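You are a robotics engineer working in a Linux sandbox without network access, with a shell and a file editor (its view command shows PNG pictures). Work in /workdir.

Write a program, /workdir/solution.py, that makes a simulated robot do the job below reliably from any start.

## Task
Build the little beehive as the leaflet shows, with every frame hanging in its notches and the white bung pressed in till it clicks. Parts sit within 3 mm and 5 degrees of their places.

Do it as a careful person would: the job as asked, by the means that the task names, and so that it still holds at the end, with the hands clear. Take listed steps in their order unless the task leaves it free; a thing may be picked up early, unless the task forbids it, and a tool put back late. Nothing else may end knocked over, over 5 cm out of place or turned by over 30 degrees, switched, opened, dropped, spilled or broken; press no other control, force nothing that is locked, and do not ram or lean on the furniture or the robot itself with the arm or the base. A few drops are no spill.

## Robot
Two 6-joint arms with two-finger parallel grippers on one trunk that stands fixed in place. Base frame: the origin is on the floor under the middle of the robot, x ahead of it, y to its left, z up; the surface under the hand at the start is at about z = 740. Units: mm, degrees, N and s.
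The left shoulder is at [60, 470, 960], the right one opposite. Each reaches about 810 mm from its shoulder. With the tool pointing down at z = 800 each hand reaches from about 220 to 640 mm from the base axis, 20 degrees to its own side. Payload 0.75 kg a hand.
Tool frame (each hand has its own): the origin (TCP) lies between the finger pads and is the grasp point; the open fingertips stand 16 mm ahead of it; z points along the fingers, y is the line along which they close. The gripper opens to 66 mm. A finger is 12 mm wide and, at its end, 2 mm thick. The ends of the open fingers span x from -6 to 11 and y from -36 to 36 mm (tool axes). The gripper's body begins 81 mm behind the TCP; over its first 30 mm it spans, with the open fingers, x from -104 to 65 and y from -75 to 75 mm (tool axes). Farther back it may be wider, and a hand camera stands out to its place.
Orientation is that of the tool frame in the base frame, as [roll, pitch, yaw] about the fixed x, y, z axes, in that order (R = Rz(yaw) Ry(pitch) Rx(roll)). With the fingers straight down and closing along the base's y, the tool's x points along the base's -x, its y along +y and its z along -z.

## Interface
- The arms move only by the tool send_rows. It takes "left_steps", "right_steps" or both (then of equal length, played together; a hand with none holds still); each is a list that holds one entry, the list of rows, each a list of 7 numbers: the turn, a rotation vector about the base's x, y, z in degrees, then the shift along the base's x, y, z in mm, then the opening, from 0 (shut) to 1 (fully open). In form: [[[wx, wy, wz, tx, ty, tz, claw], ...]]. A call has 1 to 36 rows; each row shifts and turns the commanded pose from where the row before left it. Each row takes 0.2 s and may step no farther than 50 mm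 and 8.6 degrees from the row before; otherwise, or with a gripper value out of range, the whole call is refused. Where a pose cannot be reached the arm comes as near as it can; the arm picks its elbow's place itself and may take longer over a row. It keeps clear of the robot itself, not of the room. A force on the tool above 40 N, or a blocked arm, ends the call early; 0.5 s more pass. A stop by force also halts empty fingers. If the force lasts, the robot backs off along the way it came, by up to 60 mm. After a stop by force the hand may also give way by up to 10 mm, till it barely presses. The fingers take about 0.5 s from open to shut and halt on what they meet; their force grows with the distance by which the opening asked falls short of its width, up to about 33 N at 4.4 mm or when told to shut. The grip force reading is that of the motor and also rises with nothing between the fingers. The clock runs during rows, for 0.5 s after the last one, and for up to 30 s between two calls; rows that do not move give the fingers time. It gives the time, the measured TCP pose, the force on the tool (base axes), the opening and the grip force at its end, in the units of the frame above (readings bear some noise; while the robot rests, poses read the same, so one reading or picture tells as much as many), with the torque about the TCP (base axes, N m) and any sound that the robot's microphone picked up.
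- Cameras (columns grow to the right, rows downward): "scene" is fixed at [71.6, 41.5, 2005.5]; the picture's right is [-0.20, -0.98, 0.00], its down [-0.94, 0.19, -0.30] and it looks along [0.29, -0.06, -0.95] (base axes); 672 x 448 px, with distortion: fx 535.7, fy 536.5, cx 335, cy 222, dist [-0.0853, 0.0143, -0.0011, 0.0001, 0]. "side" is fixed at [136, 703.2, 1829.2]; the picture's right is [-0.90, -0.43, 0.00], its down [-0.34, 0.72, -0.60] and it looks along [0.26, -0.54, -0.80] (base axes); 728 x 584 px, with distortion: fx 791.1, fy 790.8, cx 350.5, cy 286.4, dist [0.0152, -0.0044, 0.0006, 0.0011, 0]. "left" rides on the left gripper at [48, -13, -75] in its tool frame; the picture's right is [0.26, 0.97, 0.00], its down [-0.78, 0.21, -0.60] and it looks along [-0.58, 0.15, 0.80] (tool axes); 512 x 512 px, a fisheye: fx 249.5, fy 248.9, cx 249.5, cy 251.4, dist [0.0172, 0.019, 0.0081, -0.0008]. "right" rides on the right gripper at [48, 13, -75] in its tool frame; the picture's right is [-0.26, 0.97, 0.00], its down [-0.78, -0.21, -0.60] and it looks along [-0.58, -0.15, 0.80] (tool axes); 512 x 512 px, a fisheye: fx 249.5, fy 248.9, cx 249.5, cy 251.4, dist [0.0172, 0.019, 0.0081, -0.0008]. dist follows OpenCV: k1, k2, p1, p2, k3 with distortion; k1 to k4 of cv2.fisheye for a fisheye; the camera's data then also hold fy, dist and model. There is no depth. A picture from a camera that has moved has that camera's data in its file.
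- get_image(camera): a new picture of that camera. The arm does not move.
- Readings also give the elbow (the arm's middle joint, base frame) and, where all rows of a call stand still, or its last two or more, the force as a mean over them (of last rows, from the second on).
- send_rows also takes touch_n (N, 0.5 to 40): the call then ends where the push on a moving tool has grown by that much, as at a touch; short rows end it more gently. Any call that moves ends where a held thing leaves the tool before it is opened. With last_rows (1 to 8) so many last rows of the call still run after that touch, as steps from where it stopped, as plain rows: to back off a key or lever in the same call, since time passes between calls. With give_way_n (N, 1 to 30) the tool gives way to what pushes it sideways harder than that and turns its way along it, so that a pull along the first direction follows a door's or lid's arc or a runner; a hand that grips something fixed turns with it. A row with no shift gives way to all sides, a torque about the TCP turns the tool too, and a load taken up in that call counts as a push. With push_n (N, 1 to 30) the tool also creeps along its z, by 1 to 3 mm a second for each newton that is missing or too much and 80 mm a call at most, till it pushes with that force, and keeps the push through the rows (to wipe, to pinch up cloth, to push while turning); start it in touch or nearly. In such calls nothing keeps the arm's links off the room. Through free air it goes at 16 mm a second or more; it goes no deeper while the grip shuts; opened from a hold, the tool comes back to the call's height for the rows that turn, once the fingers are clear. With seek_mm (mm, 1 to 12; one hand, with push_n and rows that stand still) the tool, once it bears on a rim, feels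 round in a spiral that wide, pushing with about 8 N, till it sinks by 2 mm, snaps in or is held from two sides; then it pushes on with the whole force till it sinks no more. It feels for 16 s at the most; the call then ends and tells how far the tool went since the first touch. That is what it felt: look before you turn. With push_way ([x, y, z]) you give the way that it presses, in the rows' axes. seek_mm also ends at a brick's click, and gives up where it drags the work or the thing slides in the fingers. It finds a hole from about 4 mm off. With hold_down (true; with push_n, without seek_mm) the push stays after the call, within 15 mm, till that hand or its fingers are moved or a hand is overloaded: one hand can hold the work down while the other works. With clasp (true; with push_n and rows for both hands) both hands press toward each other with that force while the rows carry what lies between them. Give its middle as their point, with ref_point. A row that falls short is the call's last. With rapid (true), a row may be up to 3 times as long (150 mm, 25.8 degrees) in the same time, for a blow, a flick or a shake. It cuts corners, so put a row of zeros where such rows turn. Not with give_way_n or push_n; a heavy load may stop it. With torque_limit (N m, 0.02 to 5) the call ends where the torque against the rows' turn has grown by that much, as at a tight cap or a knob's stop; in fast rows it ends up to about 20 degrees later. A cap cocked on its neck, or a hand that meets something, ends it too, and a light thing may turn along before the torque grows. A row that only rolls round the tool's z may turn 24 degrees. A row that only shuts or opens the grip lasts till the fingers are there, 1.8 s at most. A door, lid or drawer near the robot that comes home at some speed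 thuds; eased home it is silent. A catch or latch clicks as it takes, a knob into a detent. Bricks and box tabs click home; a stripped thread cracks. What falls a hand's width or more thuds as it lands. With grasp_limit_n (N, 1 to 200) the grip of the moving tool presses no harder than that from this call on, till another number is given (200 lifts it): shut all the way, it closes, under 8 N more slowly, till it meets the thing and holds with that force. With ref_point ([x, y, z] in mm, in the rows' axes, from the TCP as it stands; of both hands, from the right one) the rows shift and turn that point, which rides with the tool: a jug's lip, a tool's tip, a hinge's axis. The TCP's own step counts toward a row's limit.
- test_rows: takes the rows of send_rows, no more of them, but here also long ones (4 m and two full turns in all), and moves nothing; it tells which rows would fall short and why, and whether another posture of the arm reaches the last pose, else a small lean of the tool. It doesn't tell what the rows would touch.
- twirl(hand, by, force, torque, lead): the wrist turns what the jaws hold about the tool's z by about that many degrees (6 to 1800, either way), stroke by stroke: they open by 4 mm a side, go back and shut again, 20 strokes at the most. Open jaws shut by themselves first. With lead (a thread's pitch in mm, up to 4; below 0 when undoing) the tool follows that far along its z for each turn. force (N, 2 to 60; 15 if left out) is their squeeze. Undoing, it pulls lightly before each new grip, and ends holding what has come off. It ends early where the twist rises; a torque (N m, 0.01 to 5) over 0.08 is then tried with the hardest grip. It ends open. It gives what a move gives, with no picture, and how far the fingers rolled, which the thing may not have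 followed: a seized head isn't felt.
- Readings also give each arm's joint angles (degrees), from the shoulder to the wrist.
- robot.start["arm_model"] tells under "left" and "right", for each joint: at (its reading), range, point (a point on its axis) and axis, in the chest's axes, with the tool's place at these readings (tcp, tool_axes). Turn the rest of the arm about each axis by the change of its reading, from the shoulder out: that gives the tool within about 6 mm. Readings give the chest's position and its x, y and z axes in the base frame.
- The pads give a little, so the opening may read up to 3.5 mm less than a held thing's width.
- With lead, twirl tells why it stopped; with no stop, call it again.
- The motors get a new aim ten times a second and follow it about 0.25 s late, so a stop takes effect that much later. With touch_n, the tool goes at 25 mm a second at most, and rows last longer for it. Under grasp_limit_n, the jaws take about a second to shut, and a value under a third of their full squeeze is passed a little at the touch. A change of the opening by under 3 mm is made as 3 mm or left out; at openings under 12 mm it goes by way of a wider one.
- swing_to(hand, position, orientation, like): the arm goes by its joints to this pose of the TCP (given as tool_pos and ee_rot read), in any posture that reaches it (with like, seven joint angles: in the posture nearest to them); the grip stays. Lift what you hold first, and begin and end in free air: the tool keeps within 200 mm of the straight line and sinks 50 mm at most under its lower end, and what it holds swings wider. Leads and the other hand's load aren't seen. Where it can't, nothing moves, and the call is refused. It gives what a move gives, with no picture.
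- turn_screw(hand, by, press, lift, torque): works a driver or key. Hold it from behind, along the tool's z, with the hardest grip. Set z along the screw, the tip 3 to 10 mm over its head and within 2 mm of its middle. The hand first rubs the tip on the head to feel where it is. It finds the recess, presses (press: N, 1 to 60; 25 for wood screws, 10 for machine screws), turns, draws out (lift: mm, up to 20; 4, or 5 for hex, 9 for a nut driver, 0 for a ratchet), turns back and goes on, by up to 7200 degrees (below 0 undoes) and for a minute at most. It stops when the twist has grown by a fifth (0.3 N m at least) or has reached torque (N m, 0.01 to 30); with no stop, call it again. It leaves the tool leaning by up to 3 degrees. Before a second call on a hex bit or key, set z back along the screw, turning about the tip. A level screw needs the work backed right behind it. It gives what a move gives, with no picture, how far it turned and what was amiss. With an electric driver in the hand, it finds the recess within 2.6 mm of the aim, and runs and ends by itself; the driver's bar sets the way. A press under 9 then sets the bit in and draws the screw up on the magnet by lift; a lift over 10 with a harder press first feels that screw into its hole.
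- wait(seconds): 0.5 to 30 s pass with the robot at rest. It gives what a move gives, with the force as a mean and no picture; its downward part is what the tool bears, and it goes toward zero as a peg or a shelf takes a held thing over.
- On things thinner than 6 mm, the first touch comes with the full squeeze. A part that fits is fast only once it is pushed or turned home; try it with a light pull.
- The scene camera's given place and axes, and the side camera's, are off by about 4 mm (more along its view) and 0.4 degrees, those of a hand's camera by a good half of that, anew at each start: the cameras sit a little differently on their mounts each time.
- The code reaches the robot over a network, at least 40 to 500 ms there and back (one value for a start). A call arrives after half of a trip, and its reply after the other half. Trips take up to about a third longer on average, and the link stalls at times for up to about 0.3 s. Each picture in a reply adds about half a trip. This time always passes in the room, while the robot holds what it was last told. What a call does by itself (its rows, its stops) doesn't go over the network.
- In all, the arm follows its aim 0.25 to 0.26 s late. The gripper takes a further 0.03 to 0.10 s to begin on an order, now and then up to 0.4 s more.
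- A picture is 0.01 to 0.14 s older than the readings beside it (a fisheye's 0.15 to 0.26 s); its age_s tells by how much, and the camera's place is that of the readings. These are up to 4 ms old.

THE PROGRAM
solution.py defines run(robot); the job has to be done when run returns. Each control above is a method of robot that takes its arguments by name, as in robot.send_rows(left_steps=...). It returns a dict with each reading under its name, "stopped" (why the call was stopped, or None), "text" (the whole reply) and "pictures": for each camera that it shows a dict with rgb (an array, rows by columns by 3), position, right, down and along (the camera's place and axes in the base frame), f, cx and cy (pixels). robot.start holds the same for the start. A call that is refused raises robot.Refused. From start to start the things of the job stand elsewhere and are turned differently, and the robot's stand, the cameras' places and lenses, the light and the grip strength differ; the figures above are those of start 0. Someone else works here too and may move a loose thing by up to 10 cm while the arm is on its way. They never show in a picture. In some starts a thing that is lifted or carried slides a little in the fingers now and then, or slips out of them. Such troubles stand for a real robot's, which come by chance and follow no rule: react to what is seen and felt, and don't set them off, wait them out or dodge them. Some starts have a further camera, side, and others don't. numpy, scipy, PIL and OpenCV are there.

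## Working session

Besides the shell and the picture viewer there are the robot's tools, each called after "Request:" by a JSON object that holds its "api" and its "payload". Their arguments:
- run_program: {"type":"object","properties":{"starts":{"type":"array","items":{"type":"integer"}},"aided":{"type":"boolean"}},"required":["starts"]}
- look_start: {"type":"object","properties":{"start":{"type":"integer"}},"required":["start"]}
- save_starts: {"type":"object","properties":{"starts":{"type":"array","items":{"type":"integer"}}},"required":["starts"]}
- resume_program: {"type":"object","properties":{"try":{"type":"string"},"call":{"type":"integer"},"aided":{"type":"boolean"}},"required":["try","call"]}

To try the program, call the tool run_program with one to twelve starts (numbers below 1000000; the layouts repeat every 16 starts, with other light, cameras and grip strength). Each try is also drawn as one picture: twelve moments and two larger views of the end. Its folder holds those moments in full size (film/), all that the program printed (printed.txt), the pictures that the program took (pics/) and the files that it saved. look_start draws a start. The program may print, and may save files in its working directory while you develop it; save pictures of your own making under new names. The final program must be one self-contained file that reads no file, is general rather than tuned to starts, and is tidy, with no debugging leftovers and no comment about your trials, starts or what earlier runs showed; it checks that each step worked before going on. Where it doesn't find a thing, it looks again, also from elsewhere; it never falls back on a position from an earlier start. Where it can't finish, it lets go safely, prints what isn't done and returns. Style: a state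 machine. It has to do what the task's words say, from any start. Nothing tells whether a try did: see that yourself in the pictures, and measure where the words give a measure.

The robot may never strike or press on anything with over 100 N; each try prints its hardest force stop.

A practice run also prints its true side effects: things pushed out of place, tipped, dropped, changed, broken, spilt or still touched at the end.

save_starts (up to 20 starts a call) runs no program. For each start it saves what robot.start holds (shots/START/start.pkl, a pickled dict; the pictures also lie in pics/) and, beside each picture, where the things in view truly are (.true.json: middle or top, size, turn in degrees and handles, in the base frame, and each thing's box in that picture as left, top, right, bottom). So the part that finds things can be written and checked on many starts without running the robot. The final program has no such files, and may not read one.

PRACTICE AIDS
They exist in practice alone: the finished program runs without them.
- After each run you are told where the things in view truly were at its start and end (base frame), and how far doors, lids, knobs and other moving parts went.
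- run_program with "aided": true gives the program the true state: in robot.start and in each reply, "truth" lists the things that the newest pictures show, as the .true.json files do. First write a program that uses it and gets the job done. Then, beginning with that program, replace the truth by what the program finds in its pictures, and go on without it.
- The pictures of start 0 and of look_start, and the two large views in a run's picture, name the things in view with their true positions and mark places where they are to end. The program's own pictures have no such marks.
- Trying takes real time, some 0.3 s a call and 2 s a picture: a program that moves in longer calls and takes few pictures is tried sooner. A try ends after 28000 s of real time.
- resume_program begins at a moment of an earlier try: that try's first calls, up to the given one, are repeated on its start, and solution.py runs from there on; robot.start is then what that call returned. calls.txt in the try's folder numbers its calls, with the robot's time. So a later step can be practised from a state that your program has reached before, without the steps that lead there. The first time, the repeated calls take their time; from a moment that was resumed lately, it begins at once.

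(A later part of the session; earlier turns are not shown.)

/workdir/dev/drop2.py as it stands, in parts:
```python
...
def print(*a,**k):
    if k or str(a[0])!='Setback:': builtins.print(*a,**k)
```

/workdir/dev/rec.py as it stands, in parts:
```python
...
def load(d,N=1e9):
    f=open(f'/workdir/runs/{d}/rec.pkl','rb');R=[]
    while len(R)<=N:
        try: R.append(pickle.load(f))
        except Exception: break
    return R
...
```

```bash
cd /workdir; sed -n 95,276p src/f_arm.py; grep -nE "^6(1[5-9]|2[0-9]|3[0-5]) " runs/047_start3/log.txt | cut -c1-190; ls runs/047_start3 | head -60 | tr '\n' ' '
```

```text
        kept = np.exp(-abs(q - self.joints.reading).max() / 4)
        P, slot = self.tool.belief.covariance, self.tool.slot
        P[slot] *= kept
        P[:, slot] *= kept
        self.tool.local = between(np.eye(4), self.tool.local, kept)
        self.tool.loosen(self.WOBBLE * np.sqrt(1 - kept ** 2))
        self.joints.read(q)

    def as_read(self, q):
        return pose(SHOULDER[self.side]) @ links(q)[-1]

    def pose_at(self, q):
        return self.shoulder.pose @ links(q + self.joints.error)[-1] @ self.tool.local

    def spine(self):
        """Points along the arm, from the shoulder to the tool."""
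        joints = apply(self.shoulder.pose, [T[:3, 3] for T in links(self.joints.reading)])
        return np.linspace(joints[:-1], joints[1:], 6).reshape(-1, 3)

    def posture(self, T):
        """The readings at which the tool truly has these poses."""
        return joints_for(inverse(self.shoulder.pose) @ T @ inverse(self.tool.local)) - self.joints.error

    def leads(self, q):
        """How far the command must lie from the reading to turn each joint down (row 0) or up (row 1)."""
        chain, weight = np.array(links(q)), WEIGHT.get(self.load.kind, 0.3) if self.load else 0
        outward = np.cross((0, 0, -0.01), np.einsum('nij,nj->ni', chain[:, :3, :3], JOINT_AXES))
        wrist, tool = (((end - chain)[:, :3, 3] * outward).sum(1) for end in chain[-2:])
        return self.learnt + self.drift + self.FRICTION - wrist * self.ARM_SAG - tool * self.HAND_SAG * (1 + weight / 2)

    def swing(self, q):
        """Goes to a posture by the robot's own planner, which also sets the command afresh."""
        T = self.as_read(q)
        angles = Rotation.from_matrix(T[:3, :3]).as_euler('xyz', degrees=True)
        mirror = -1 if self.side == 'left' else 1
        like = np.insert(q * (mirror, 1, 1, mirror, 1, mirror), 2, 0)
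        self.note(self.robot.swing_to(hand=self.side, position=T[:3, 3].tolist(), orientation=angles.tolist(),
                                      like=like.tolist()))
        self.command, self.command_known, self.urge = T, True, np.zeros(6)

    def send(self, rows):
        rows = [[*map(float, row), self.opening / FULL_OPENING] for row in rows]
        for first in range(0, len(rows), 36):
            reply = self.note(self.robot.send_rows(**{self.side + '_steps': [rows[first:first + 36]]}))
            trouble = reply['stopped'] or next((key for key in reply if 'out of reach' in key), None)
            if trouble:
                self.command, self.command_known, self.urge = self.as_read(self.joints.reading), False, np.zeros(6)
                raise Setback(f'the {self.side} arm stopped: {trouble}')

    def order(self):
        return joints_for(inverse(pose(SHOULDER[self.side])) @ self.command)

    def rows_to(self, order, step=45):
        """Rows that move the command to these joint angles. A burdened shoulder can lift only slowly."""
        order = np.clip(order + self.urge, *self.RANGE)
        T, rows = self.as_read(order), []
        distance, angle = apart(self.command, T)
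        lift = (self.order()[1] - order[1]) / np.interp(burden(order, self.load), (900, 1330, 1470), (5, 1.4, 0.2))
        for left in range(int(max(distance / step, angle / 8.4, lift)) + 1, 0, -1):
            here = self.command[:3, 3]      # the robot takes a row to 0.01 degrees and 0.1 mm
            turn, shift = np.round(turn_of(T @ inverse(self.command)) / left, 2), np.round((T[:3, 3] - here) / left, 1)
            self.command = pose(here + shift, turn) @ pose(-here) @ self.command
            rows.append(np.r_[turn, shift])
        return rows

    def follow(self, postures, urge=None):
        """Passes through postures and comes to rest softly. In touch with something, each joint is urged on
        by so many degrees; in free air the joints' friction is learnt on the way."""
        start = here = self.joints.reading
        order = self.order() - self.urge
        self.urge = np.zeros(6) if urge is None else urge
        self.drift = self.drift * np.exp(-abs(postures[-1] - start).max() / 15)
        before, last = [start, *postures][-2:]
        way, rows = np.zeros(6, int), []
        for q in (*postures[:-1], 0.7 * last + 0.3 * before, last):
            moves = abs(q - here) > 0.01
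            way, here = np.where(moves, np.sign(q - here), way), np.where(moves, q, here)
            lead = np.where(way < 0, *self.leads(q))
            if not rows:
                rows = self.rows_to(np.where(moves, start + lead, order))      # takes up the slack first
            order = np.where(moves, q + lead, order)
            rows += self.rows_to(order)
        hold = order + self.STICKY * abs(way) * 0.6 * (self.leads(last).mean(0) - lead)
        self.send(rows + [np.zeros(6)] * 2 + self.rows_to(order if self.urge.any() else hold))
        surprise = np.clip(order - self.joints.reading - lead, -0.8, 0.8) * abs(way)
        if urge is None:
            self.learnt = self.learnt + 0.08 * surprise * np.array([way < 0, way > 0])
            self.drift = self.drift + 0.25 * surprise

    def relax(self):
        """Stays where it is and presses on nothing."""
        self.urge = np.zeros(6)
        self.send(self.rows_to(self.joints.reading + self.leads(self.joints.reading).mean(0), 15))

    def line(self, *poses, start=None, spacing=15):
        """Postures along straight lines through true tool poses."""
        path = []
        for A, B in zip((self.tool.pose if start is None else start, *poses), poses):
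            distance, angle = apart(A, B)
            path += [between(A, B, part) for part in np.linspace(0, 1, int((distance + 3 * angle) / spacing) + 2)[1:]]
        return self.posture(np.array(path))

    def within_reach(self, T):
        """The pose, drawn level toward the shoulder if it is too far."""
        wrist = apply(T, (0, 0, -HAND)) - self.shoulder.pose[:3, 3]
        excess = norm(wrist[:2]) - np.sqrt(max(597 ** 2 - wrist[2] ** 2, 0))
        return at(*-max(excess, 0) * unit(wrist[:2])) @ T

    def eased(self, T):
        """The tool pose, swivelled round the pads as little as the arm needs to take it up."""
        poses = np.array([T @ PAD @ turned(y=angle) @ inverse(PAD) for angle in sorted(range(-12, 13), key=abs)])
        return poses[np.maximum(strain(self.posture(poses)), 1.08).argmin()]

    def can_follow(self, path):
        """Whether postures are safe to pass; a nearly straight wrist is, so long as no joint has to whirl."""
        q = np.vstack([self.joints.reading, path])
        smooth = q[1:, 4].min() > 4 and abs(np.diff(q, axis=0)).max() < 25
        q[:, 4] = np.maximum(q[:, 4], 14)
        return smooth and strain(q[1:]).max() < max(1.18, strain(q[0]))

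    def crossings(self, A, B):
        """Two ways from pose A to pose B: one that keeps a load upright, and one straight through the joints."""
        first, last = self.posture(A), self.posture(B)
        change = abs(last - first)
        parts = np.linspace(0, 1, int(max(norm(change[:3] / (4.2, 4.2, 6.5)), norm(change[3:]) / 8)) + 2)
        straight = first + parts[:, None] * (last - first)
        headings = [wrap(yaw_of(T @ turned(z=90)) - 90 - q[0]) + q[0] for T, q in ((A, first), (B, last))]
        upright, ends = [], [turned(z=-heading) @ T for heading, T in zip(headings, (A, B))]
        for part, q in zip(parts, straight):
            T = turned(z=np.interp(part, (0, 1), headings)) @ between(*ends, part)
            T[:3, 3] = apply(self.pose_at(q), (0, 0, -HAND)) + HAND * T[:3, 2]
            upright.append(T)
        return self.posture(np.array(upright)), straight

    def step_to(self, frame, goal):
        """The posture that brings a pose riding with the tool near its goal, sparing the joints that stick most."""
        tolerance = np.array([0.4, 0.4, 1.0, 0.6, 0.6, 0.25])
        miss, options = inverse(frame) @ goal, []
        miss = np.r_[miss[:3, 3], turn_of(miss)] / tolerance
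        for shoulder, elbow in itertools.product((0, 1), repeat=2):
            J = adjoint(inverse(frame)) @ self.joints.own_motion() / tolerance[:, None] * (1, shoulder, elbow, 1, 1, 1)
            step = np.linalg.solve(J.T @ J + 0.1 * np.eye(6), J.T @ miss)
            options.append((norm(miss - J @ step) ** 2 + 1.5 * shoulder + 0.8 * elbow, step))
        return self.joints.reading + min(options, key=lambda option: option[0])[1]

    def guide(self, local, goal, free=True, insist=False, within=0.6):
        """Moves an upright frame that rides with the tool straight to a goal. Insisting adds to the last push."""
        friction = self.learnt, self.drift
        if self.load and not free:
            goal = self.eased(goal @ inverse(local)) @ local
        for attempt in range(4 if free else 1):
            frame = self.tool.pose @ local
            (distance, angle), miss = apart(frame, goal), (goal - frame)[:3, 3]
            if attempt and miss[2] < -6:        # something is in the way
                self.learnt, self.drift = friction
                return
            if attempt and norm(miss / (within, within, 2.5)) < 1 and angle < 1:
                return
            far = distance + 3 * angle > 8
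            path = self.line(goal @ inverse(local), spacing=8) if far else [self.step_to(frame, goal)]
            if not self.can_follow(path):
                raise Setback(f'the {self.side} arm is at the end of its reach')
            self.follow(path, None if free else self.urge + insist * (path[-1] - self.joints.reading))

    def push(self, local, goal, least=-np.inf):
        """Pushes a frame that rides with the tool down on a goal, harder and harder, till something has clicked
        and the push has reached the least force."""
        for _ in range(20):
            if self.clicks and self.force[2] >= least or norm(self.force) > 34:
                return
            height = (self.tool.pose @ local - goal)[2, 3]
            self.guide(local, at(z=max(height - 3, -5)) @ goal, free=False, insist=True)

    def rise(self, distance, direction=UP):
        self.follow(self.line(self.within_reach(pose(distance * direction) @ self.tool.pose), spacing=10))

    def holds(self):
        return self.width > max(self.grip.width - 5, 0.5)

    def open_to(self, opening):
        self.opening = float(np.clip(opening, 0, FULL_OPENING))
        self.send([np.zeros(6)] * 3)
99:616 t1217   look right.9 roo.9 sid.9 end.9 exc.8 cro.9 flo.8 blo.8 bun1.0
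100:616 t1217   slide miss [-2.6  0.0  1.1] grip [ 0.4 -0.2  0.2  0.4  0.5 -0.3] w 23.8 F [ 3.3  4.0 -1.9] agree 0.83
101:621 t1225   look right.8 lea.9 roo.9 rac.7 sid.9 sid.9 end.8 exc.8 cro1.0 fee.6 flo.8 blo.9 bun1.0
102:621 t1225 == choose excluder 
103:622 t1225   look scene.7 lea1.0 roo.5 rac.8 sid.8 sid.8 ent.8 cra.9 fra.8 fra.8 fra.7 fra.5 exc.8 cro.9 flo.8 blo.9 gat.6
104:622 t1225 plan 4 [ 448.8  -12.8 -119.3] exc->(439,-3,-104)
105:622 t1225 == slide_hive excluder 
106:624 t1231   look right.8 lea1.0 roo.9 rac.8 sid.9 sid.9 end.8 exc.8 cro1.0 fee.5 flo.8 blo1.0 bun1.0
107:631 t1245   look right.8 lea1.0 roo.9 sid.9 sid.9 end.8 cro.9 fee.5 flo.7 blo.9 bun1.0
108:635 t1256   look right.8 lea.8 roo.0 sid.9 end.8 exc.7 cro.8 flo.7 blo.9 bun1.0
109:635 t1256   slide miss [ 0.6  3.5 -0.4] grip [ 0.7 -0.1  0.1  0.1  0.1  0.1] w 23.1 F [ 1.1  0.3 -3.7] agree 0.78
calls.txt check0449.pkl choose0467.pkl choose0489.pkl choose0511.pkl choose0534.pkl choose0558.pkl choose0580.pkl choose0603.pkl choose0621.pkl choose0640.pkl choose0649.pkl choose0654.pkl choose0659.pkl choose0664.pkl choose0669.pkl choose0674.pkl film film.png finish0717.pkl follow_fall0449.pkl index.npy log.txt m0452.pkl m0454.pkl m0458.pkl m0459.pkl m0461.pkl m0463.pkl m0465.pkl m0467.pkl m0468.pkl m0471.pkl m0476.pkl m0480.pkl m0482.pkl m0484.pkl m0489.pkl m0490.pkl m0492.pkl m0498.pkl m0502.pkl m0504.pkl m0506.pkl m0511.pkl m0512.pkl m0515.pkl m0521.pkl m0525.pkl m0527.pkl m0529.pkl m0534.pkl m0535.pkl m0538.pkl m0545.pkl m0549.pkl m0551.pkl m0553.pkl m0558.pkl m0559.pkl 
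```

```bash
cd /workdir; sed -n 109,125p runs/047_start3/log.txt | cut -c1-190; sed -n 632,645p runs/047_start3/calls.txt | cut -c1-200; ls runs/047_start3 | grep -v '^m0' | tr '\n' ' '; sed -n 60,94p src/f_arm.py
```

```text
635 t1256   slide miss [ 0.6  3.5 -0.4] grip [ 0.7 -0.1  0.1  0.1  0.1  0.1] w 23.1 F [ 1.1  0.3 -3.7] agree 0.78
640 t1263   look right.5 lea.6 roo.9 sid.1 sid.4 end.0 cro.9 fee.1 flo.3 blo.9 bun1.0
640 t1263 == choose excluder 
642 t1270   look scene.5 lea1.0 roo.4 rac.8 sid.0 sid.1 end.0 ent.0 cra.9 fra.8 fra.8 fra.7 fra.6 exc.0 cro.9 fee.0 flo.1 blo.8 gat.0 bun1.0
642 t1270   look scene.5 lea1.0 roo.4 rac.8 sid.0 sid.1 end.0 ent.0 cra.9 fra.8 fra.8 fra.7 fra.6 exc.0 cro.9 fee.0 flo.1 blo.8 gat.0 bun1.0
644 t1279   look right.2 lea.4 roo.9 rac.4 sid.1 sid.0 end.1 cra.1 exc.0 cro.7 fee.0 flo.1 blo.9
644 t1279 BADFIND floor [0.39] [ -9.2  66.7 -71.0   0.0   0.0  15.3]
644 t1279   look right.2 lea.4 roo.9 rac.4 sid.1 sid.0 end.1 cra.1 exc.0 cro.7 fee.0 flo.1 blo.9
645 t1282    >> {'stopped': 'stopped in row 8 (right hand): the force on the tool passed its limit at 40 N (the readings are from after the stop); the commanded pose is now the measured one'
645 t1282 TROUBLE the right arm stopped: stopped in row 8 (right hand): the force on the tool passed its limit at 40 N (the readings are from after the stop); the commanded pose is now the m
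645 t1282 == recover excluder 
649 t1289 == choose excluder 
650 t1292    >> {'stopped': 'stopped in row 10 (right hand): the force on the tool passed its limit at 40 N (the readings are from after the stop); the commanded pose is now the measured one
650 t1292 TROUBLE the right arm stopped: stopped in row 10 (right hand): the force on the tool passed its limit at 40 N (the readings are from after the stop); the commanded pose is now the 
650 t1292 == recover excluder 
654 t1298 == choose excluder 
655 t1300    >> {'stopped': 'stopped in row 8 (right hand): the force on the tool passed its limit at 40 N (the readings are from after the stop); the commanded pose is now the measured one'
632 1246.2 s send_rows
633 1252.4 s send_rows
634 1255.6 s send_rows
635 1255.8 s get_image
636 1257.0 s send_rows
637 1258.6 s send_rows
638 1261.4 s send_rows
639 1262.9 s send_rows
640 1263.2 s get_image
641 1270.2 s send_rows
642 1270.5 s get_image
643 1278.6 s send_rows
644 1278.9 s get_image
645 1282.3 s send_rows
calls.txt check0449.pkl choose0467.pkl choose0489.pkl choose0511.pkl choose0534.pkl choose0558.pkl choose0580.pkl choose0603.pkl choose0621.pkl choose0640.pkl choose0649.pkl choose0654.pkl choose0659.pkl choose0664.pkl choose0669.pkl choose0674.pkl film film.png finish0717.pkl follow_fall0449.pkl index.npy log.txt pics printed.txt rec.pkl recover0445.pkl recover0645.pkl recover0650.pkl recover0655.pkl recover0660.pkl recover0665.pkl recover0670.pkl recover0711.pkl seek0454.pkl slide_hive0468.pkl slide_hive0490.pkl slide_hive0512.pkl slide_hive0535.pkl slide_hive0559.pkl slide_hive0581.pkl slide_hive0604.pkl slide_hive0622.pkl solution.py survey0445.pkl     return 2.9 * elbow + 1.7 * wrist + 0.09 * (WEIGHT.get(load.kind, 0) if load else 0) * (elbow + wrist + 100)


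class Arm:
    """One arm. It is steered by joint angles, with the lead that each joint's friction asks for."""
    WOBBLE = np.array([0.25, 0.25, 0.25, 0.08, 0.08, 0.08])
    STICKY = np.array([0, 1, 1, 0, 0, 0])
    FRICTION = np.array([(-0.1, -0.41, -0.5, -0.05, -0.11, -0.06), (0.1, 0.45, 0.48, 0.05, 0.11, 0.06)])
    # More lead for each 100 mm of lever by which the wrist and the tool weigh on a joint.
    ARM_SAG = np.array([(0, 0.355, 0, 0, 0, 0), (0, 0.11, 0.15, 0, 0, 0)])
    HAND_SAG = np.array([(0, 0.094, 0.035, 0.22, 0.11, 0), (0, 0.04, 0.026, 0.22, 0.12, 0)])
    RANGE = (-173, -102, 23, -173, -103, -173), (173, 69.5, 176, 173, 125, 173)

    def __init__(self, robot, trunk, side):
        self.robot, self.side, belief = robot, side, trunk.belief
        self.shoulder = Frame(belief, trunk, pose(SHOULDER[side]), (3, 2, 2, 0.4, 0.4, 0.01))
        self.joints = Joints(belief, self.shoulder)
        self.tool = Frame(belief, self.joints, np.eye(4), self.WOBBLE)
        self.camera = Camera(belief, self.tool, CAMERA_MOUNT[side], (2.5, 2.5, 2.5, 0.25, 0.25, 0.25))
        self.opening, self.load, self.grip, self.way_out = FULL_OPENING, None, None, UP
        self.parked = np.array([20 if side == 'left' else -20, -15, 100, 0, 75, 0])
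        self.command, self.command_known = None, False
        self.learnt, self.drift, self.urge = np.zeros((2, 6)), np.zeros(6), np.zeros(6)
        self.clicks, self.calibrated = 0, False
        self.note(robot.start)

    def note(self, reply):
        turn = Rotation.from_euler('xyz', reply[self.side + '_ee_rot'], degrees=True).as_rotvec(degrees=True)
        self.read(pose(reply[self.side + '_tool_pos'], turn))
        self.width, self.force = reply[self.side + '_gripper_width'], np.array(reply[self.side + '_contact_force'])
        self.clicks += any(sound in str(reply.get('heard')) for sound in ('snap', 'click'))
        return reply

    def read(self, T):
        q = joints_for(inverse(pose(SHOULDER[self.side])) @ T)
```

```bash
cd /workdir; ls runs/047_start3/pics | tail -20 | tr '\n' ' '; ls -la runs/*/rec.pkl | awk '{print $5,$9}' | tail -30; cat > /tmp/q.py <<'E'
import pickle,numpy as np
f=open('/workdir/runs/047_start3/rec.pkl','rb');n=444
while 1:
    try: name,kw,r=pickle.load(f)
    except EOFError: break
    n+=1
    if 614<=n<=645 and name=='send_rows': print(n,list(kw)[0][:5],len(list(kw.values())[0][0]),r['right_tool_pos'],r['right_ee_rot'],r['right_contact_force'],r['right_wrist_torque'],r['right_gripper_width'],r['right_gripper_force'],r.get('heard'))
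E
python3 /tmp/q.py
```

```text
746_left.json 746_left.png 748_left.json 748_left.png 750_right.json 750_right.png 752_left.json 752_left.png 754_left.json 754_left.png 756_left.json 756_left.png 759_right.json 759_right.png 761_right.json 761_right.png 763_right.json 763_right.png 765_right.json 765_right.png 442508938 runs/041_start239/rec.pkl
479561556 runs/041_start240/rec.pkl
440324191 runs/041_start246/rec.pkl
283431237 runs/043_start264/rec.pkl
55946471 runs/043_start265/rec.pkl
269285210 runs/043_start266/rec.pkl
295681017 runs/043_start267/rec.pkl
287822232 runs/043_start268/rec.pkl
257928123 runs/043_start269/rec.pkl
276719287 runs/043_start270/rec.pkl
281284969 runs/043_start271/rec.pkl
298900188 runs/043_start272/rec.pkl
274690199 runs/043_start273/rec.pkl
277354947 runs/043_start274/rec.pkl
256524998 runs/043_start276/rec.pkl
48475775 runs/044_start10/rec.pkl
48405633 runs/044_start11/rec.pkl
29834687 runs/044_start15/rec.pkl
48476794 runs/044_start3/rec.pkl
42299232 runs/044_start4/rec.pkl
48449692 runs/044_start5/rec.pkl
47654388 runs/044_start6/rec.pkl
47618354 runs/044_start8/rec.pkl
699535744 runs/046_start10/rec.pkl
361513448 runs/046_start3/rec.pkl
77690111 runs/046_start5/rec.pkl
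402657899 runs/046_start9/rec.pkl
65652174 runs/047_start3/rec.pkl
38253414 runs/048_start9/rec.pkl
34321111 runs/049_start10/rec.pkl
614 right 3 [343.1, -91.3, 870.3] [179.9, -1.2, 154.4] [4.6, 6.1, 2.3] [-0.4, 0.15, 0.01] 23.8 32.8 None
615 right 10 [334.1, -97.4, 870.2] [179.7, -0.7, 147.4] [3.3, 4.0, -1.9] [-0.08, -0.25, 0.2] 23.8 33.3 None
617 right 1 [334.1, -97.4, 870.2] [179.7, -0.7, 147.4] [1.9, 4.6, -0.2] [-0.42, 0.25, -0.01] 23.8 33.6 None
618 right 3 [334.2, -97.2, 870.2] [179.6, -0.7, 147.4] [2.9, 3.7, 0.1] [-0.21, 0.06, 0.02] 40.7 0.1 None
619 right 10 [334.7, -95.6, 915.0] [179.6, -0.7, 147.4] [1.1, 1.6, -3.3] [0.21, -0.06, 0.03] 40.7 0.0 None
620 right 3 [333.7, -95.1, 915.2] [179.6, -0.9, 147.9] [1.9, 2.4, -2.4] [0.0, -0.07, 0.0] 65.8 0.1 None
623 right 8 [334.3, -95.9, 925.8] [-179.8, -1.2, 147.9] [2.9, 5.1, -0.6] [-0.15, 0.12, -0.02] 65.8 0.1 None
625 right 8 [333.5, -97.4, 908.1] [-179.8, -1.2, 148.0] [3.4, 4.7, 2.0] [-0.15, 0.18, -0.02] 47.7 0.0 None
626 right 6 [333.3, -97.3, 908.1] [-179.8, -1.2, 148.0] [-2.2, -2.7, 1.1] [-0.03, 0.13, 0.0] 47.7 0.2 None
627 right 6 [333.7, -97.6, 908.1] [-179.8, -1.1, 147.8] [-2.5, -3.2, 0.3] [-0.06, 0.12, -0.01] 47.7 0.1 None
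628 right 6 [335.1, -97.0, 908.2] [179.8, -1.1, 147.8] [-1.1, 0.1, 0.7] [-0.19, 0.07, -0.01] 47.7 0.1 None
629 right 10 [335.2, -95.7, 871.5] [179.9, -1.2, 147.7] [3.8, 4.5, 1.5] [-0.1, 0.18, 0.0] 47.7 0.1 None
630 right 6 [334.6, -96.6, 870.4] [-179.9, -1.2, 147.6] [-1.9, -3.2, -1.1] [0.19, -0.07, -0.01] 47.7 0.0 None
632 right 1 [334.8, -96.7, 870.4] [-179.9, -1.1, 147.7] [2.7, 4.8, 0.4] [-0.12, 0.04, -0.03] 47.7 0.0 None
633 right 3 [334.7, -96.6, 870.3] [-179.9, -1.1, 147.7] [1.2, 1.7, 0.1] [0.23, -0.06, -0.02] 23.1 32.7 None
634 right 12 [352.2, -115.2, 870.4] [179.7, -1.0, 162.5] [1.1, 0.3, -3.7] [-0.2, 0.1, -0.04] 23.1 33.0 None
636 right 1 [352.2, -115.2, 870.4] [179.7, -1.0, 162.5] [3.9, 4.3, 0.3] [-0.67, 0.49, -0.02] 23.1 32.9 None
637 right 3 [352.5, -115.9, 870.3] [179.8, -1.1, 162.1] [-1.2, -1.1, -2.0] [0.38, -0.2, -0.07] 39.8 0.1 None
638 right 10 [349.1, -119.5, 896.9] [-177.7, -2.0, 162.4] [5.1, 5.2, -11.1] [-0.97, 0.87, 0.02] 40.2 0.5 None
639 right 3 [348.5, -120.1, 896.8] [-177.6, -2.3, 162.6] [1.2, 2.3, -12.1] [-1.02, 0.73, -0.02] 65.9 0.0 None
641 right 27 [386.5, -591.5, 1094.6] [-178.7, 17.9, 161.4] [9.0, -2.6, -3.2] [-0.81, 1.21, -0.05] 65.9 0.1 None
643 right 33 [350.7, -15.6, 895.3] [-178.0, 39.6, 170.1] [-4.1, -12.7, -8.5] [-0.77, 0.8, 0.16] 65.9 0.0 None
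645 right 33 [418.9, -78.8, 896.1] [-172.7, 33.3, 172.9] [-6.3, -10.6, -4.4] [0.14, 0.46, -0.13] 65.9 0.1 None
```

```bash
cd /workdir; df -h . | tail -1; du -sh runs; rm -f runs/0[0-3]*/rec.pkl runs/04[0-2]*/rec.pkl; du -sh runs; tail -3 solution.py
```

```text
/dev/vda        252G   40G   42G  49% /
38G	runs
29G	runs
    try: resumed(robot).run()
    except Exception: log(traceback.format_exc())
    log('END cpu',time.process_time())
```

Request:
{"api": "run_program", "payload": {"starts": [289,290,291,292,293,294,295,296,297,298,299,300]}}

```text
start 289: the program ran to its end; ended at 1623 s after 840 calls; force stops 0; side effects: none; picture: runs/050_start289/film.png
truly, at the start (base frame, mm): hive floor middle [559.0, -46.0, 809.0], turned -83.0 degrees; notched side wall middle [590.0, 296.0, 798.0], turned -103.0 degrees; notched side wall middle [641.0, 285.0, 798.0], turned -103.0 degrees; end wall middle [524.0, 242.0, 798.0], turned -103.0 degrees; entrance wall middle [551.0, 375.0, 798.0], turned -103.0 degrees; wax frame middle [395.0, 413.0, 808.0], turned -92.0 degrees; wax frame middle [393.0, 369.0, 808.0], turned -92.0 degrees; wax frame middle [391.0, 325.0, 808.0], turned -92.0 degrees; wax frame middle [390.0, 281.0, 808.0], turned -92.0 degrees; queen excluder middle [388.0, 237.0, 802.0], turned -92.0 degrees; candy feeder middle [327.0, -138.0, 782.0], turned -38.0 degrees; entrance gate middle [389.0, 110.0, 770.0], turned -90.0 degrees; crown board middle [446.0, -361.0, 751.0], turned -87.0 degrees; hive roof middle [664.0, -368.0, 768.0], turned 89.0 degrees; feed hole bung middle [358.0, -38.0, 750.0], turned 113.0 degrees; small parts block middle [399.0, 82.0, 753.0], turned -90.0 degrees
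truly, at the end (base frame, mm): hive floor middle [518.0, 30.0, 809.0], turned -105.0 degrees; notched side wall middle [574.0, -4.0, 802.0], turned -105.0 degrees; notched side wall middle [453.0, 26.0, 802.0], turned -105.0 degrees; entrance wall middle [542.0, 118.0, 802.0], turned 165.0 degrees; wax frame middle [533.0, 87.0, 809.0], turned -104.0 degrees; wax frame middle [524.0, 54.0, 809.0], turned -104.0 degrees; wax frame middle [516.0, 20.0, 809.0], turned -104.0 degrees; wax frame middle [507.0, -12.0, 809.0], turned -105.0 degrees; queen excluder middle [500.0, -36.0, 803.0], turned -104.0 degrees; candy feeder middle [494.0, -65.0, 794.0], turned 75.0 degrees; entrance gate middle [545.0, 130.0, 778.0], turned 165.0 degrees; crown board middle [514.0, 11.0, 863.0], turned -105.0 degrees; hive roof middle [515.0, 11.0, 876.0], turned 75.0 degrees; frame cradle middle [391.0, 325.0, 791.0], turned -92.0 degrees
The hive is built.

start 290: the program ran to its end; ended at 1508 s after 899 calls; force stops 0; side effects: none; picture: runs/050_start290/film.png
truly, at the start (base frame, mm): hive floor middle [566.0, -108.0, 809.0], turned -90.0 degrees; notched side wall middle [549.0, 217.0, 798.0], turned -92.0 degrees; notched side wall middle [601.0, 215.0, 798.0], turned -92.0 degrees; end wall middle [495.0, 150.0, 798.0], turned -92.0 degrees; entrance wall middle [495.0, 286.0, 798.0], turned -92.0 degrees; wax frame middle [356.0, 319.0, 808.0], turned -86.0 degrees; wax frame middle [359.0, 275.0, 808.0], turned -86.0 degrees; wax frame middle [362.0, 231.0, 808.0], turned -86.0 degrees; wax frame middle [365.0, 187.0, 808.0], turned -86.0 degrees; queen excluder middle [368.0, 143.0, 802.0], turned -86.0 degrees; candy feeder middle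 [427.0, 5.0, 782.0], turned -14.0 degrees; entrance gate middle [315.0, -48.0, 770.0], turned -78.0 degrees; crown board middle [450.0, -450.0, 751.0], turned -67.0 degrees; hive roof middle [685.0, -490.0, 768.0], turned -92.0 degrees; feed hole bung middle [410.0, -192.0, 750.0], turned 35.0 degrees; small parts block middle [331.0, -73.0, 753.0], turned -78.0 degrees
truly, at the end (base frame, mm): hive floor middle [497.0, -23.0, 809.0], turned 9.0 degrees; notched side wall middle [508.0, 41.0, 802.0], turned 9.0 degrees; notched side wall middle [527.0, -81.0, 802.0], turned 9.0 degrees; end wall middle [623.0, -3.0, 802.0], turned -81.0 degrees; entrance wall middle [408.0, -38.0, 802.0], turned -81.0 degrees; wax frame middle [441.0, -31.0, 809.0], turned -171.0 degrees; wax frame middle [474.0, -27.0, 809.0], turned -171.0 degrees; wax frame middle [508.0, -22.0, 809.0], turned -171.0 degrees; wax frame middle [541.0, -13.0, 809.0], turned -171.0 degrees; queen excluder middle [565.0, -11.0, 803.0], turned -170.0 degrees; candy feeder middle [593.0, -6.0, 794.0], turned 9.0 degrees; entrance gate middle [395.0, -40.0, 778.0], turned -81.0 degrees; crown board middle [516.0, -20.0, 863.0], turned 9.0 degrees; hive roof middle [518.0, -20.0, 876.0], turned 9.0 degrees; feed hole bung middle [591.0, -9.0, 862.0], turned -55.0 degrees
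The hive is built.

start 291: the program ran to its end; ended at 1444 s after 826 calls; force stops 0; side effects: none; picture: runs/050_start291/film.png
truly, at the start (base frame, mm): hive floor middle [489.0, -54.0, 809.0], turned -85.0 degrees; notched side wall middle [531.0, 281.0, 798.0], turned -90.0 degrees; notched side wall middle [583.0, 281.0, 798.0], turned -90.0 degrees; end wall middle [479.0, 213.0, 798.0], turned -90.0 degrees; entrance wall middle [475.0, 349.0, 798.0], turned -90.0 degrees; wax frame middle [331.0, 352.0, 808.0], turned -78.0 degrees; wax frame middle [341.0, 309.0, 808.0], turned -78.0 degrees; wax frame middle [350.0, 267.0, 808.0], turned -78.0 degrees; wax frame middle [360.0, 224.0, 808.0], turned -78.0 degrees; queen excluder middle [369.0, 181.0, 802.0], turned -78.0 degrees; candy feeder middle [325.0, -167.0, 782.0], turned 128.0 degrees; entrance gate middle [281.0, 57.0, 770.0], turned -68.0 degrees; crown board middle [312.0, -415.0, 751.0], turned -80.0 degrees; hive roof middle [512.0, -428.0, 768.0], turned 90.0 degrees; feed hole bung middle [298.0, -258.0, 750.0], turned -82.0 degrees; frame cradle middle [350.0, 267.0, 791.0], turned -78.0 degrees
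truly, at the end (base frame, mm): hive floor middle [442.0, 0.0, 809.0], turned -114.0 degrees; notched side wall middle [490.0, -44.0, 802.0], turned -114.0 degrees; notched side wall middle [377.0, 7.0, 802.0], turned -114.0 degrees; end wall middle [390.0, -115.0, 802.0], turned -24.0 degrees; entrance wall middle [479.0, 83.0, 802.0], turned 156.0 degrees; wax frame middle [465.0, 52.0, 809.0], turned -114.0 degrees; wax frame middle [452.0, 22.0, 809.0], turned -114.0 degrees; wax frame middle [439.0, -9.0, 809.0], turned -114.0 degrees; wax frame middle [423.0, -39.0, 809.0], turned -114.0 degrees; queen excluder middle [413.0, -63.0, 803.0], turned -114.0 degrees; candy feeder middle [402.0, -88.0, 794.0], turned 66.0 degrees; crown board middle [435.0, -17.0, 863.0], turned -114.0 degrees; hive roof middle [434.0, -18.0, 876.0], turned 66.0 degrees; feed hole bung middle [404.0, -87.0, 862.0], turned 41.0 degrees
The hive is built.

start 292: the program ran to its end; ended at 1326 s after 770 calls; force stops 0; side effects: none; picture: runs/050_start292/film.png
truly, at the start (base frame, mm): hive floor middle [453.0, -60.0, 809.0], turned -96.0 degrees; notched side wall middle [544.0, 282.0, 798.0], turned -90.0 degrees; notched side wall middle [596.0, 282.0, 798.0], turned -90.0 degrees; end wall middle [492.0, 214.0, 798.0], turned -90.0 degrees; entrance wall middle [488.0, 350.0, 798.0], turned -90.0 degrees; wax frame middle [357.0, 411.0, 808.0], turned -81.0 degrees; wax frame middle [364.0, 368.0, 808.0], turned -81.0 degrees; wax frame middle [370.0, 324.0, 808.0], turned -81.0 degrees; wax frame middle [377.0, 281.0, 808.0], turned -81.0 degrees; queen excluder middle [384.0, 237.0, 802.0], turned -81.0 degrees; candy feeder middle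 [615.0, -144.0, 782.0], turned -19.0 degrees; entrance gate middle [291.0, 70.0, 770.0], turned -103.0 degrees; crown board middle [333.0, -414.0, 751.0], turned -99.0 degrees; hive roof middle [549.0, -406.0, 768.0], turned -95.0 degrees; feed hole bung middle [626.0, 51.0, 750.0], turned 5.0 degrees; small parts block middle [295.0, 41.0, 753.0], turned -103.0 degrees
truly, at the end (base frame, mm): hive floor middle [407.0, 4.0, 809.0], turned -109.0 degrees; notched side wall middle [459.0, -36.0, 802.0], turned -109.0 degrees; notched side wall middle [341.0, 4.0, 802.0], turned -109.0 degrees; end wall middle [366.0, -117.0, 802.0], turned -19.0 degrees; entrance wall middle [436.0, 90.0, 802.0], turned 161.0 degrees; wax frame middle [425.0, 59.0, 809.0], turned -109.0 degrees; wax frame middle [414.0, 25.0, 809.0], turned -109.0 degrees; wax frame middle [404.0, -7.0, 809.0], turned -109.0 degrees; wax frame middle [391.0, -38.0, 809.0], turned -108.0 degrees; queen excluder middle [382.0, -62.0, 803.0], turned -109.0 degrees; candy feeder middle [374.0, -88.0, 794.0], turned -109.0 degrees; entrance gate middle [440.0, 103.0, 778.0], turned 161.0 degrees; crown board middle [400.0, -15.0, 863.0], turned -109.0 degrees; hive roof middle [401.0, -15.0, 876.0], turned 71.0 degrees; feed hole bung middle [376.0, -87.0, 862.0], turned -41.0 degrees; frame cradle middle [370.0, 324.0, 791.0], turned -81.0 degrees
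Setback: the crown board is not where it was
The hive is built.

start 293: the program ran to its end; ended at 1658 s after 949 calls; force stops 0; side effects: none; picture: runs/050_start293/film.png
truly, at the start (base frame, mm): hive floor middle [540.0, -48.0, 809.0], turned 2.0 degrees; notched side wall middle [552.0, 251.0, 798.0], turned -90.0 degrees; notched side wall middle [604.0, 251.0, 798.0], turned -90.0 degrees; end wall middle [499.0, 184.0, 798.0], turned -90.0 degrees; entrance wall middle [496.0, 320.0, 798.0], turned -90.0 degrees; wax frame middle [390.0, 329.0, 808.0], turned -96.0 degrees; wax frame middle [386.0, 285.0, 808.0], turned -96.0 degrees; wax frame middle [382.0, 241.0, 808.0], turned -96.0 degrees; wax frame middle [378.0, 198.0, 808.0], turned -96.0 degrees; queen excluder middle [373.0, 154.0, 802.0], turned -96.0 degrees; candy feeder middle [401.0, -232.0, 782.0], turned 138.0 degrees; entrance gate middle [328.0, 42.0, 770.0], turned -86.0 degrees; crown board middle [415.0, -439.0, 751.0], turned -76.0 degrees; hive roof middle [738.0, -470.0, 768.0], turned 27.0 degrees; feed hole bung middle [299.0, -182.0, 750.0], turned 26.0 degrees; frame cradle middle [382.0, 241.0, 791.0], turned -96.0 degrees
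truly, at the end (base frame, mm): hive floor middle [466.0, -31.0, 809.0], turned -107.0 degrees; notched side wall middle [520.0, -67.0, 802.0], turned -107.0 degrees; notched side wall middle [401.0, -31.0, 802.0], turned -107.0 degrees; end wall middle [429.0, -152.0, 802.0], turned 163.0 degrees; entrance wall middle [494.0, 56.0, 802.0], turned 163.0 degrees; wax frame middle [484.0, 25.0, 809.0], turned -107.0 degrees; wax frame middle [474.0, -6.0, 809.0], turned -107.0 degrees; wax frame middle [462.0, -38.0, 809.0], turned -107.0 degrees; wax frame middle [454.0, -71.0, 809.0], turned -107.0 degrees; queen excluder middle [445.0, -95.0, 803.0], turned -107.0 degrees; candy feeder middle [437.0, -123.0, 794.0], turned -107.0 degrees; crown board middle [461.0, -50.0, 863.0], turned -107.0 degrees; hive roof middle [460.0, -49.0, 876.0], turned 73.0 degrees; feed hole bung middle [439.0, -122.0, 862.0], turned -68.0 degrees
Setback: the left arm stopped: stopped in row 5 (left hand): the held thing left the tool; the commanded pose is now the measured one
Setback: the left arm stopped: stopped in row 4 (left hand): the held thing left the tool; the commanded pose is now the measured one
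The hive is built.

start 294: the program ran to its end; ended at 1270 s after 793 calls; force stops 0; side effects: none; picture: runs/050_start294/film.png
truly, at the start (base frame, mm): hive floor middle [529.0, -8.0, 809.0], turned -120.0 degrees; notched side wall middle [604.0, 336.0, 798.0], turned -87.0 degrees; notched side wall middle [656.0, 338.0, 798.0], turned -87.0 degrees; end wall middle [556.0, 265.0, 798.0], turned -87.0 degrees; entrance wall middle [544.0, 400.0, 798.0], turned -87.0 degrees; wax frame middle [407.0, 383.0, 808.0], turned -99.0 degrees; wax frame middle [400.0, 340.0, 808.0], turned -99.0 degrees; wax frame middle [393.0, 296.0, 808.0], turned -99.0 degrees; wax frame middle [387.0, 253.0, 808.0], turned -99.0 degrees; queen excluder middle [380.0, 209.0, 802.0], turned -99.0 degrees; candy feeder middle [333.0, -95.0, 782.0], turned 165.0 degrees; entrance gate middle [325.0, 121.0, 770.0], turned -87.0 degrees; crown board middle [374.0, -360.0, 751.0], turned -99.0 degrees; hive roof middle [586.0, -350.0, 768.0], turned -81.0 degrees; feed hole bung middle [325.0, 4.0, 750.0], turned 79.0 degrees; frame cradle middle [393.0, 296.0, 791.0], turned -99.0 degrees
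truly, at the end (base frame, mm): hive floor middle [474.0, 65.0, 809.0], turned -119.0 degrees; notched side wall middle [520.0, 19.0, 802.0], turned -119.0 degrees; notched side wall middle [410.0, 77.0, 802.0], turned -119.0 degrees; end wall middle [414.0, -46.0, 802.0], turned -29.0 degrees; entrance wall middle [518.0, 145.0, 802.0], turned 151.0 degrees; wax frame middle [472.0, 56.0, 809.0], turned -118.0 degrees; wax frame middle [453.0, 27.0, 809.0], turned -118.0 degrees; queen excluder middle [443.0, 4.0, 803.0], turned -118.0 degrees; candy feeder middle [429.0, -20.0, 794.0], turned 61.0 degrees; entrance gate middle [525.0, 157.0, 778.0], turned 151.0 degrees; crown board middle [466.0, 48.0, 863.0], turned -119.0 degrees; hive roof middle [467.0, 48.0, 876.0], turned -119.0 degrees; feed hole bung middle [429.0, -18.0, 862.0], turned 139.0 degrees; frame cradle middle [394.0, 296.0, 791.0], turned -99.0 degrees
The hive is built.

start 295: the program ran to its end; ended at 1823 s after 926 calls; force stops 0; side effects: none; picture: runs/050_start295/film.png
truly, at the start (base frame, mm): hive floor middle [595.0, -111.0, 809.0], turned -165.0 degrees; notched side wall middle [643.0, 214.0, 798.0], turned -89.0 degrees; notched side wall middle [695.0, 215.0, 798.0], turned -89.0 degrees; end wall middle [592.0, 145.0, 798.0], turned -89.0 degrees; entrance wall middle [585.0, 281.0, 798.0], turned -89.0 degrees; wax frame middle [414.0, 383.0, 808.0], turned -75.0 degrees; wax frame middle [425.0, 341.0, 808.0], turned -75.0 degrees; wax frame middle [437.0, 298.0, 808.0], turned -75.0 degrees; wax frame middle [448.0, 256.0, 808.0], turned -75.0 degrees; queen excluder middle [460.0, 213.0, 802.0], turned -75.0 degrees; candy feeder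 middle [390.0, -108.0, 782.0], turned -5.0 degrees; entrance gate middle [460.0, 116.0, 770.0], turned -80.0 degrees; crown board middle [434.0, -351.0, 751.0], turned -88.0 degrees; hive roof middle [651.0, -475.0, 768.0], turned 99.0 degrees; feed hole bung middle [584.0, 36.0, 750.0], turned 173.0 degrees; small parts block middle [475.0, 91.0, 753.0], turned -80.0 degrees
truly, at the end (base frame, mm): hive floor middle [458.0, -81.0, 809.0], turned 6.0 degrees; notched side wall middle [472.0, -17.0, 802.0], turned 6.0 degrees; notched side wall middle [486.0, -140.0, 802.0], turned 6.0 degrees; end wall middle [584.0, -67.0, 802.0], turned -84.0 degrees; entrance wall middle [367.0, -91.0, 802.0], turned -84.0 degrees; wax frame middle [401.0, -88.0, 809.0], turned -174.0 degrees; wax frame middle [435.0, -82.0, 809.0], turned -174.0 degrees; wax frame middle [503.0, -75.0, 809.0], turned -173.0 degrees; queen excluder middle [527.0, -73.0, 803.0], turned -174.0 degrees; candy feeder middle [554.0, -71.0, 794.0], turned -174.0 degrees; entrance gate middle [354.0, -92.0, 778.0], turned -84.0 degrees; crown board middle [478.0, -79.0, 863.0], turned 6.0 degrees; hive roof middle [478.0, -79.0, 876.0], turned 6.0 degrees; feed hole bung middle [554.0, -70.0, 862.0], turned -168.0 degrees; frame cradle middle [437.0, 298.0, 791.0], turned -75.0 degrees
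The hive is built.

start 296: the program ran to its end; ended at 1737 s after 857 calls; force stops 0; side effects: none; picture: runs/050_start296/film.png
truly, at the start (base frame, mm): hive floor middle [538.0, -3.0, 809.0], turned -90.0 degrees; notched side wall middle [570.0, 350.0, 798.0], turned -82.0 degrees; notched side wall middle [621.0, 357.0, 798.0], turned -82.0 degrees; end wall middle [527.0, 275.0, 798.0], turned -82.0 degrees; entrance wall middle [505.0, 410.0, 798.0], turned -82.0 degrees; wax frame middle [388.0, 371.0, 808.0], turned -96.0 degrees; wax frame middle [384.0, 327.0, 808.0], turned -96.0 degrees; wax frame middle [379.0, 284.0, 808.0], turned -96.0 degrees; wax frame middle [374.0, 240.0, 808.0], turned -96.0 degrees; queen excluder middle [369.0, 196.0, 802.0], turned -96.0 degrees; candy feeder middle [374.0, -111.0, 782.0], turned 173.0 degrees; entrance gate middle [386.0, 56.0, 770.0], turned -105.0 degrees; crown board middle [363.0, -338.0, 751.0], turned 88.0 degrees; hive roof middle [574.0, -363.0, 768.0], turned -72.0 degrees; feed hole bung middle [658.0, 114.0, 750.0], turned -129.0 degrees; small parts block middle [389.0, 27.0, 753.0], turned -105.0 degrees
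truly, at the end (base frame, mm): hive floor middle [506.0, -17.0, 809.0], turned -100.0 degrees; notched side wall middle [564.0, -47.0, 802.0], turned -100.0 degrees; notched side wall middle [441.0, -27.0, 802.0], turned -100.0 degrees; end wall middle [484.0, -142.0, 802.0], turned -10.0 degrees; entrance wall middle [521.0, 73.0, 802.0], turned 170.0 degrees; wax frame middle [517.0, 39.0, 809.0], turned -100.0 degrees; wax frame middle [511.0, 6.0, 809.0], turned -99.0 degrees; wax frame middle [505.0, -27.0, 809.0], turned -99.0 degrees; wax frame middle [498.0, -60.0, 809.0], turned -99.0 degrees; queen excluder middle [493.0, -83.0, 803.0], turned -99.0 degrees; candy feeder middle [491.0, -112.0, 794.0], turned -100.0 degrees; entrance gate middle [524.0, 86.0, 778.0], turned 170.0 degrees; crown board middle [503.0, -37.0, 863.0], turned -100.0 degrees; hive roof middle [503.0, -36.0, 876.0], turned 80.0 degrees; feed hole bung middle [490.0, -112.0, 862.0], turned -135.0 degrees
The hive is built.

start 297: the program ran to its end; ended at 1381 s after 854 calls; force stops 0; side effects: none; picture: runs/050_start297/film.png
truly, at the start (base frame, mm): hive floor middle [537.0, -11.0, 809.0], turned -123.0 degrees; notched side wall middle [575.0, 317.0, 798.0], turned -77.0 degrees; notched side wall middle [625.0, 329.0, 798.0], turned -77.0 degrees; end wall middle [540.0, 239.0, 798.0], turned -77.0 degrees; entrance wall middle [505.0, 371.0, 798.0], turned -77.0 degrees; wax frame middle [353.0, 382.0, 808.0], turned -89.0 degrees; wax frame middle [354.0, 338.0, 808.0], turned -89.0 degrees; wax frame middle [354.0, 294.0, 808.0], turned -89.0 degrees; wax frame middle [354.0, 250.0, 808.0], turned -89.0 degrees; queen excluder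 middle [355.0, 206.0, 802.0], turned -89.0 degrees; candy feeder middle [354.0, -105.0, 782.0], turned -14.0 degrees; entrance gate middle [330.0, 99.0, 770.0], turned -91.0 degrees; crown board middle [398.0, -336.0, 751.0], turned -96.0 degrees; hive roof middle [605.0, -332.0, 768.0], turned -86.0 degrees; feed hole bung middle [293.0, -152.0, 750.0], turned -6.0 degrees; frame cradle middle [354.0, 294.0, 791.0], turned -89.0 degrees
truly, at the end (base frame, mm): hive floor middle [479.0, 37.0, 809.0], turned -98.0 degrees; notched side wall middle [537.0, 9.0, 802.0], turned -98.0 degrees; notched side wall middle [414.0, 25.0, 802.0], turned -98.0 degrees; end wall middle [461.0, -89.0, 802.0], turned -8.0 degrees; entrance wall middle [491.0, 127.0, 802.0], turned 172.0 degrees; wax frame middle [486.0, 94.0, 809.0], turned -97.0 degrees; wax frame middle [483.0, 61.0, 809.0], turned -98.0 degrees; wax frame middle [477.0, 27.0, 809.0], turned -98.0 degrees; wax frame middle [473.0, -7.0, 809.0], turned -97.0 degrees; queen excluder middle [469.0, -31.0, 803.0], turned -97.0 degrees; candy feeder middle [466.0, -60.0, 794.0], turned 82.0 degrees; entrance gate middle [492.0, 140.0, 778.0], turned 172.0 degrees; crown board middle [477.0, 17.0, 863.0], turned -98.0 degrees; hive roof middle [477.0, 17.0, 876.0], turned -98.0 degrees; frame cradle middle [354.0, 294.0, 791.0], turned -89.0 degrees
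The hive is built.

start 298: the program ran to its end; ended at 1337 s after 726 calls; force stops 0; side effects: none; picture: runs/050_start298/film.png
truly, at the start (base frame, mm): hive floor middle [565.0, 0.0, 809.0], turned -112.0 degrees; notched side wall middle [597.0, 335.0, 798.0], turned -78.0 degrees; notched side wall middle [647.0, 346.0, 798.0], turned -78.0 degrees; end wall middle [559.0, 258.0, 798.0], turned -78.0 degrees; entrance wall middle [528.0, 390.0, 798.0], turned -78.0 degrees; wax frame middle [360.0, 446.0, 808.0], turned -78.0 degrees; wax frame middle [369.0, 403.0, 808.0], turned -78.0 degrees; wax frame middle [378.0, 360.0, 808.0], turned -78.0 degrees; wax frame middle [388.0, 317.0, 808.0], turned -78.0 degrees; queen excluder middle [397.0, 274.0, 802.0], turned -78.0 degrees; candy feeder middle [363.0, -122.0, 782.0], turned 69.0 degrees; entrance gate middle [363.0, 114.0, 770.0], turned -105.0 degrees; crown board middle [401.0, -416.0, 751.0], turned 87.0 degrees; hive roof middle [586.0, -324.0, 768.0], turned -89.0 degrees; feed hole bung middle [400.0, -198.0, 750.0], turned -97.0 degrees; frame cradle middle [378.0, 360.0, 791.0], turned -78.0 degrees
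truly, at the end (base frame, mm): hive floor middle [475.0, 60.0, 809.0], turned -104.0 degrees; notched side wall middle [531.0, 26.0, 802.0], turned -104.0 degrees; notched side wall middle [410.0, 55.0, 802.0], turned -104.0 degrees; end wall middle [444.0, -63.0, 802.0], turned -14.0 degrees; entrance wall middle [496.0, 149.0, 802.0], turned 166.0 degrees; wax frame middle [489.0, 116.0, 809.0], turned -103.0 degrees; wax frame middle [481.0, 83.0, 809.0], turned -103.0 degrees; wax frame middle [472.0, 50.0, 809.0], turned -103.0 degrees; wax frame middle [465.0, 18.0, 809.0], turned -103.0 degrees; queen excluder middle [460.0, -7.0, 803.0], turned -103.0 degrees; candy feeder middle [450.0, -35.0, 794.0], turned 76.0 degrees; crown board middle [471.0, 42.0, 863.0], turned -104.0 degrees; hive roof middle [471.0, 41.0, 876.0], turned -104.0 degrees; frame cradle middle [378.0, 360.0, 791.0], turned -78.0 degrees
The hive is built.

start 299: the program ran to its end; ended at 1347 s after 843 calls; force stops 0; side effects: none; picture: runs/050_start299/film.png
truly, at the start (base frame, mm): hive floor middle [539.0, -76.0, 809.0], turned -88.0 degrees; notched side wall middle [559.0, 253.0, 798.0], turned -84.0 degrees; notched side wall middle [611.0, 259.0, 798.0], turned -84.0 degrees; end wall middle [515.0, 180.0, 798.0], turned -84.0 degrees; entrance wall middle [496.0, 315.0, 798.0], turned -84.0 degrees; wax frame middle [373.0, 365.0, 808.0], turned -92.0 degrees; wax frame middle [372.0, 321.0, 808.0], turned -92.0 degrees; wax frame middle [370.0, 277.0, 808.0], turned -92.0 degrees; wax frame middle [369.0, 233.0, 808.0], turned -92.0 degrees; queen excluder middle [368.0, 189.0, 802.0], turned -92.0 degrees; candy feeder middle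 [355.0, -133.0, 782.0], turned 13.0 degrees; entrance gate middle [378.0, 35.0, 770.0], turned -92.0 degrees; crown board middle [369.0, -429.0, 751.0], turned -82.0 degrees; hive roof middle [569.0, -453.0, 768.0], turned 81.0 degrees; feed hole bung middle [344.0, -275.0, 750.0], turned 102.0 degrees; frame cradle middle [370.0, 277.0, 791.0], turned -92.0 degrees
truly, at the end (base frame, mm): hive floor middle [514.0, -41.0, 809.0], turned -126.0 degrees; notched side wall middle [553.0, -94.0, 802.0], turned -126.0 degrees; notched side wall middle [453.0, -20.0, 802.0], turned -126.0 degrees; end wall middle [439.0, -144.0, 802.0], turned -36.0 degrees; entrance wall middle [568.0, 32.0, 802.0], turned 144.0 degrees; wax frame middle [550.0, 6.0, 809.0], turned -126.0 degrees; wax frame middle [529.0, -21.0, 809.0], turned -126.0 degrees; wax frame middle [509.0, -49.0, 809.0], turned -126.0 degrees; wax frame middle [490.0, -76.0, 809.0], turned -126.0 degrees; queen excluder middle [475.0, -96.0, 803.0], turned -126.0 degrees; candy feeder middle [458.0, -119.0, 794.0], turned 54.0 degrees; entrance gate middle [575.0, 43.0, 778.0], turned 144.0 degrees; crown board middle [503.0, -57.0, 863.0], turned -126.0 degrees; hive roof middle [503.0, -58.0, 876.0], turned 54.0 degrees; feed hole bung middle [458.0, -118.0, 862.0], turned -56.0 degrees
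The hive is built.

start 300: the program ran to its end; ended at 2330 s after 1390 calls; force stops 0; side effects: none; picture: runs/050_start300/film.png
truly, at the start (base frame, mm): hive floor middle [563.0, -114.0, 809.0], turned -95.0 degrees; notched side wall middle [601.0, 224.0, 798.0], turned -92.0 degrees; notched side wall middle [653.0, 222.0, 798.0], turned -92.0 degrees; end wall middle [547.0, 158.0, 798.0], turned -92.0 degrees; entrance wall middle [548.0, 294.0, 798.0], turned -92.0 degrees; wax frame middle [374.0, 315.0, 808.0], turned -84.0 degrees; wax frame middle [379.0, 271.0, 808.0], turned -84.0 degrees; wax frame middle [384.0, 228.0, 808.0], turned -84.0 degrees; wax frame middle [389.0, 184.0, 808.0], turned -84.0 degrees; queen excluder middle [393.0, 140.0, 802.0], turned -84.0 degrees; candy feeder middle [436.0, -195.0, 782.0], turned -176.0 degrees; entrance gate middle [313.0, -62.0, 770.0], turned -91.0 degrees; crown board middle [399.0, -403.0, 751.0], turned -87.0 degrees; hive roof middle [604.0, -433.0, 768.0], turned -91.0 degrees; feed hole bung middle [431.0, -49.0, 750.0], turned -78.0 degrees; frame cradle middle [384.0, 228.0, 791.0], turned -84.0 degrees
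truly, at the end (base frame, mm): hive floor middle [536.0, -52.0, 809.0], turned -107.0 degrees; notched side wall middle [471.0, -54.0, 802.0], turned -107.0 degrees; end wall middle [500.0, -173.0, 802.0], turned 163.0 degrees; queen excluder middle [518.0, -119.0, 803.0], turned 74.0 degrees; crown board middle [531.0, -70.0, 863.0], turned -107.0 degrees; hive roof middle [532.0, -70.0, 876.0], turned -106.0 degrees; feed hole bung middle [509.0, -143.0, 862.0], turned -93.0 degrees
Setback: the gate does not go in
Setback: the gate does not go in
Setback: the gate does not go in
Setback: the gate does not go in
Setback: the right arm stopped: stopped in row 6 (right hand): the held thing left the tool; the commanded pose is now the measured one
The hive is built.
```

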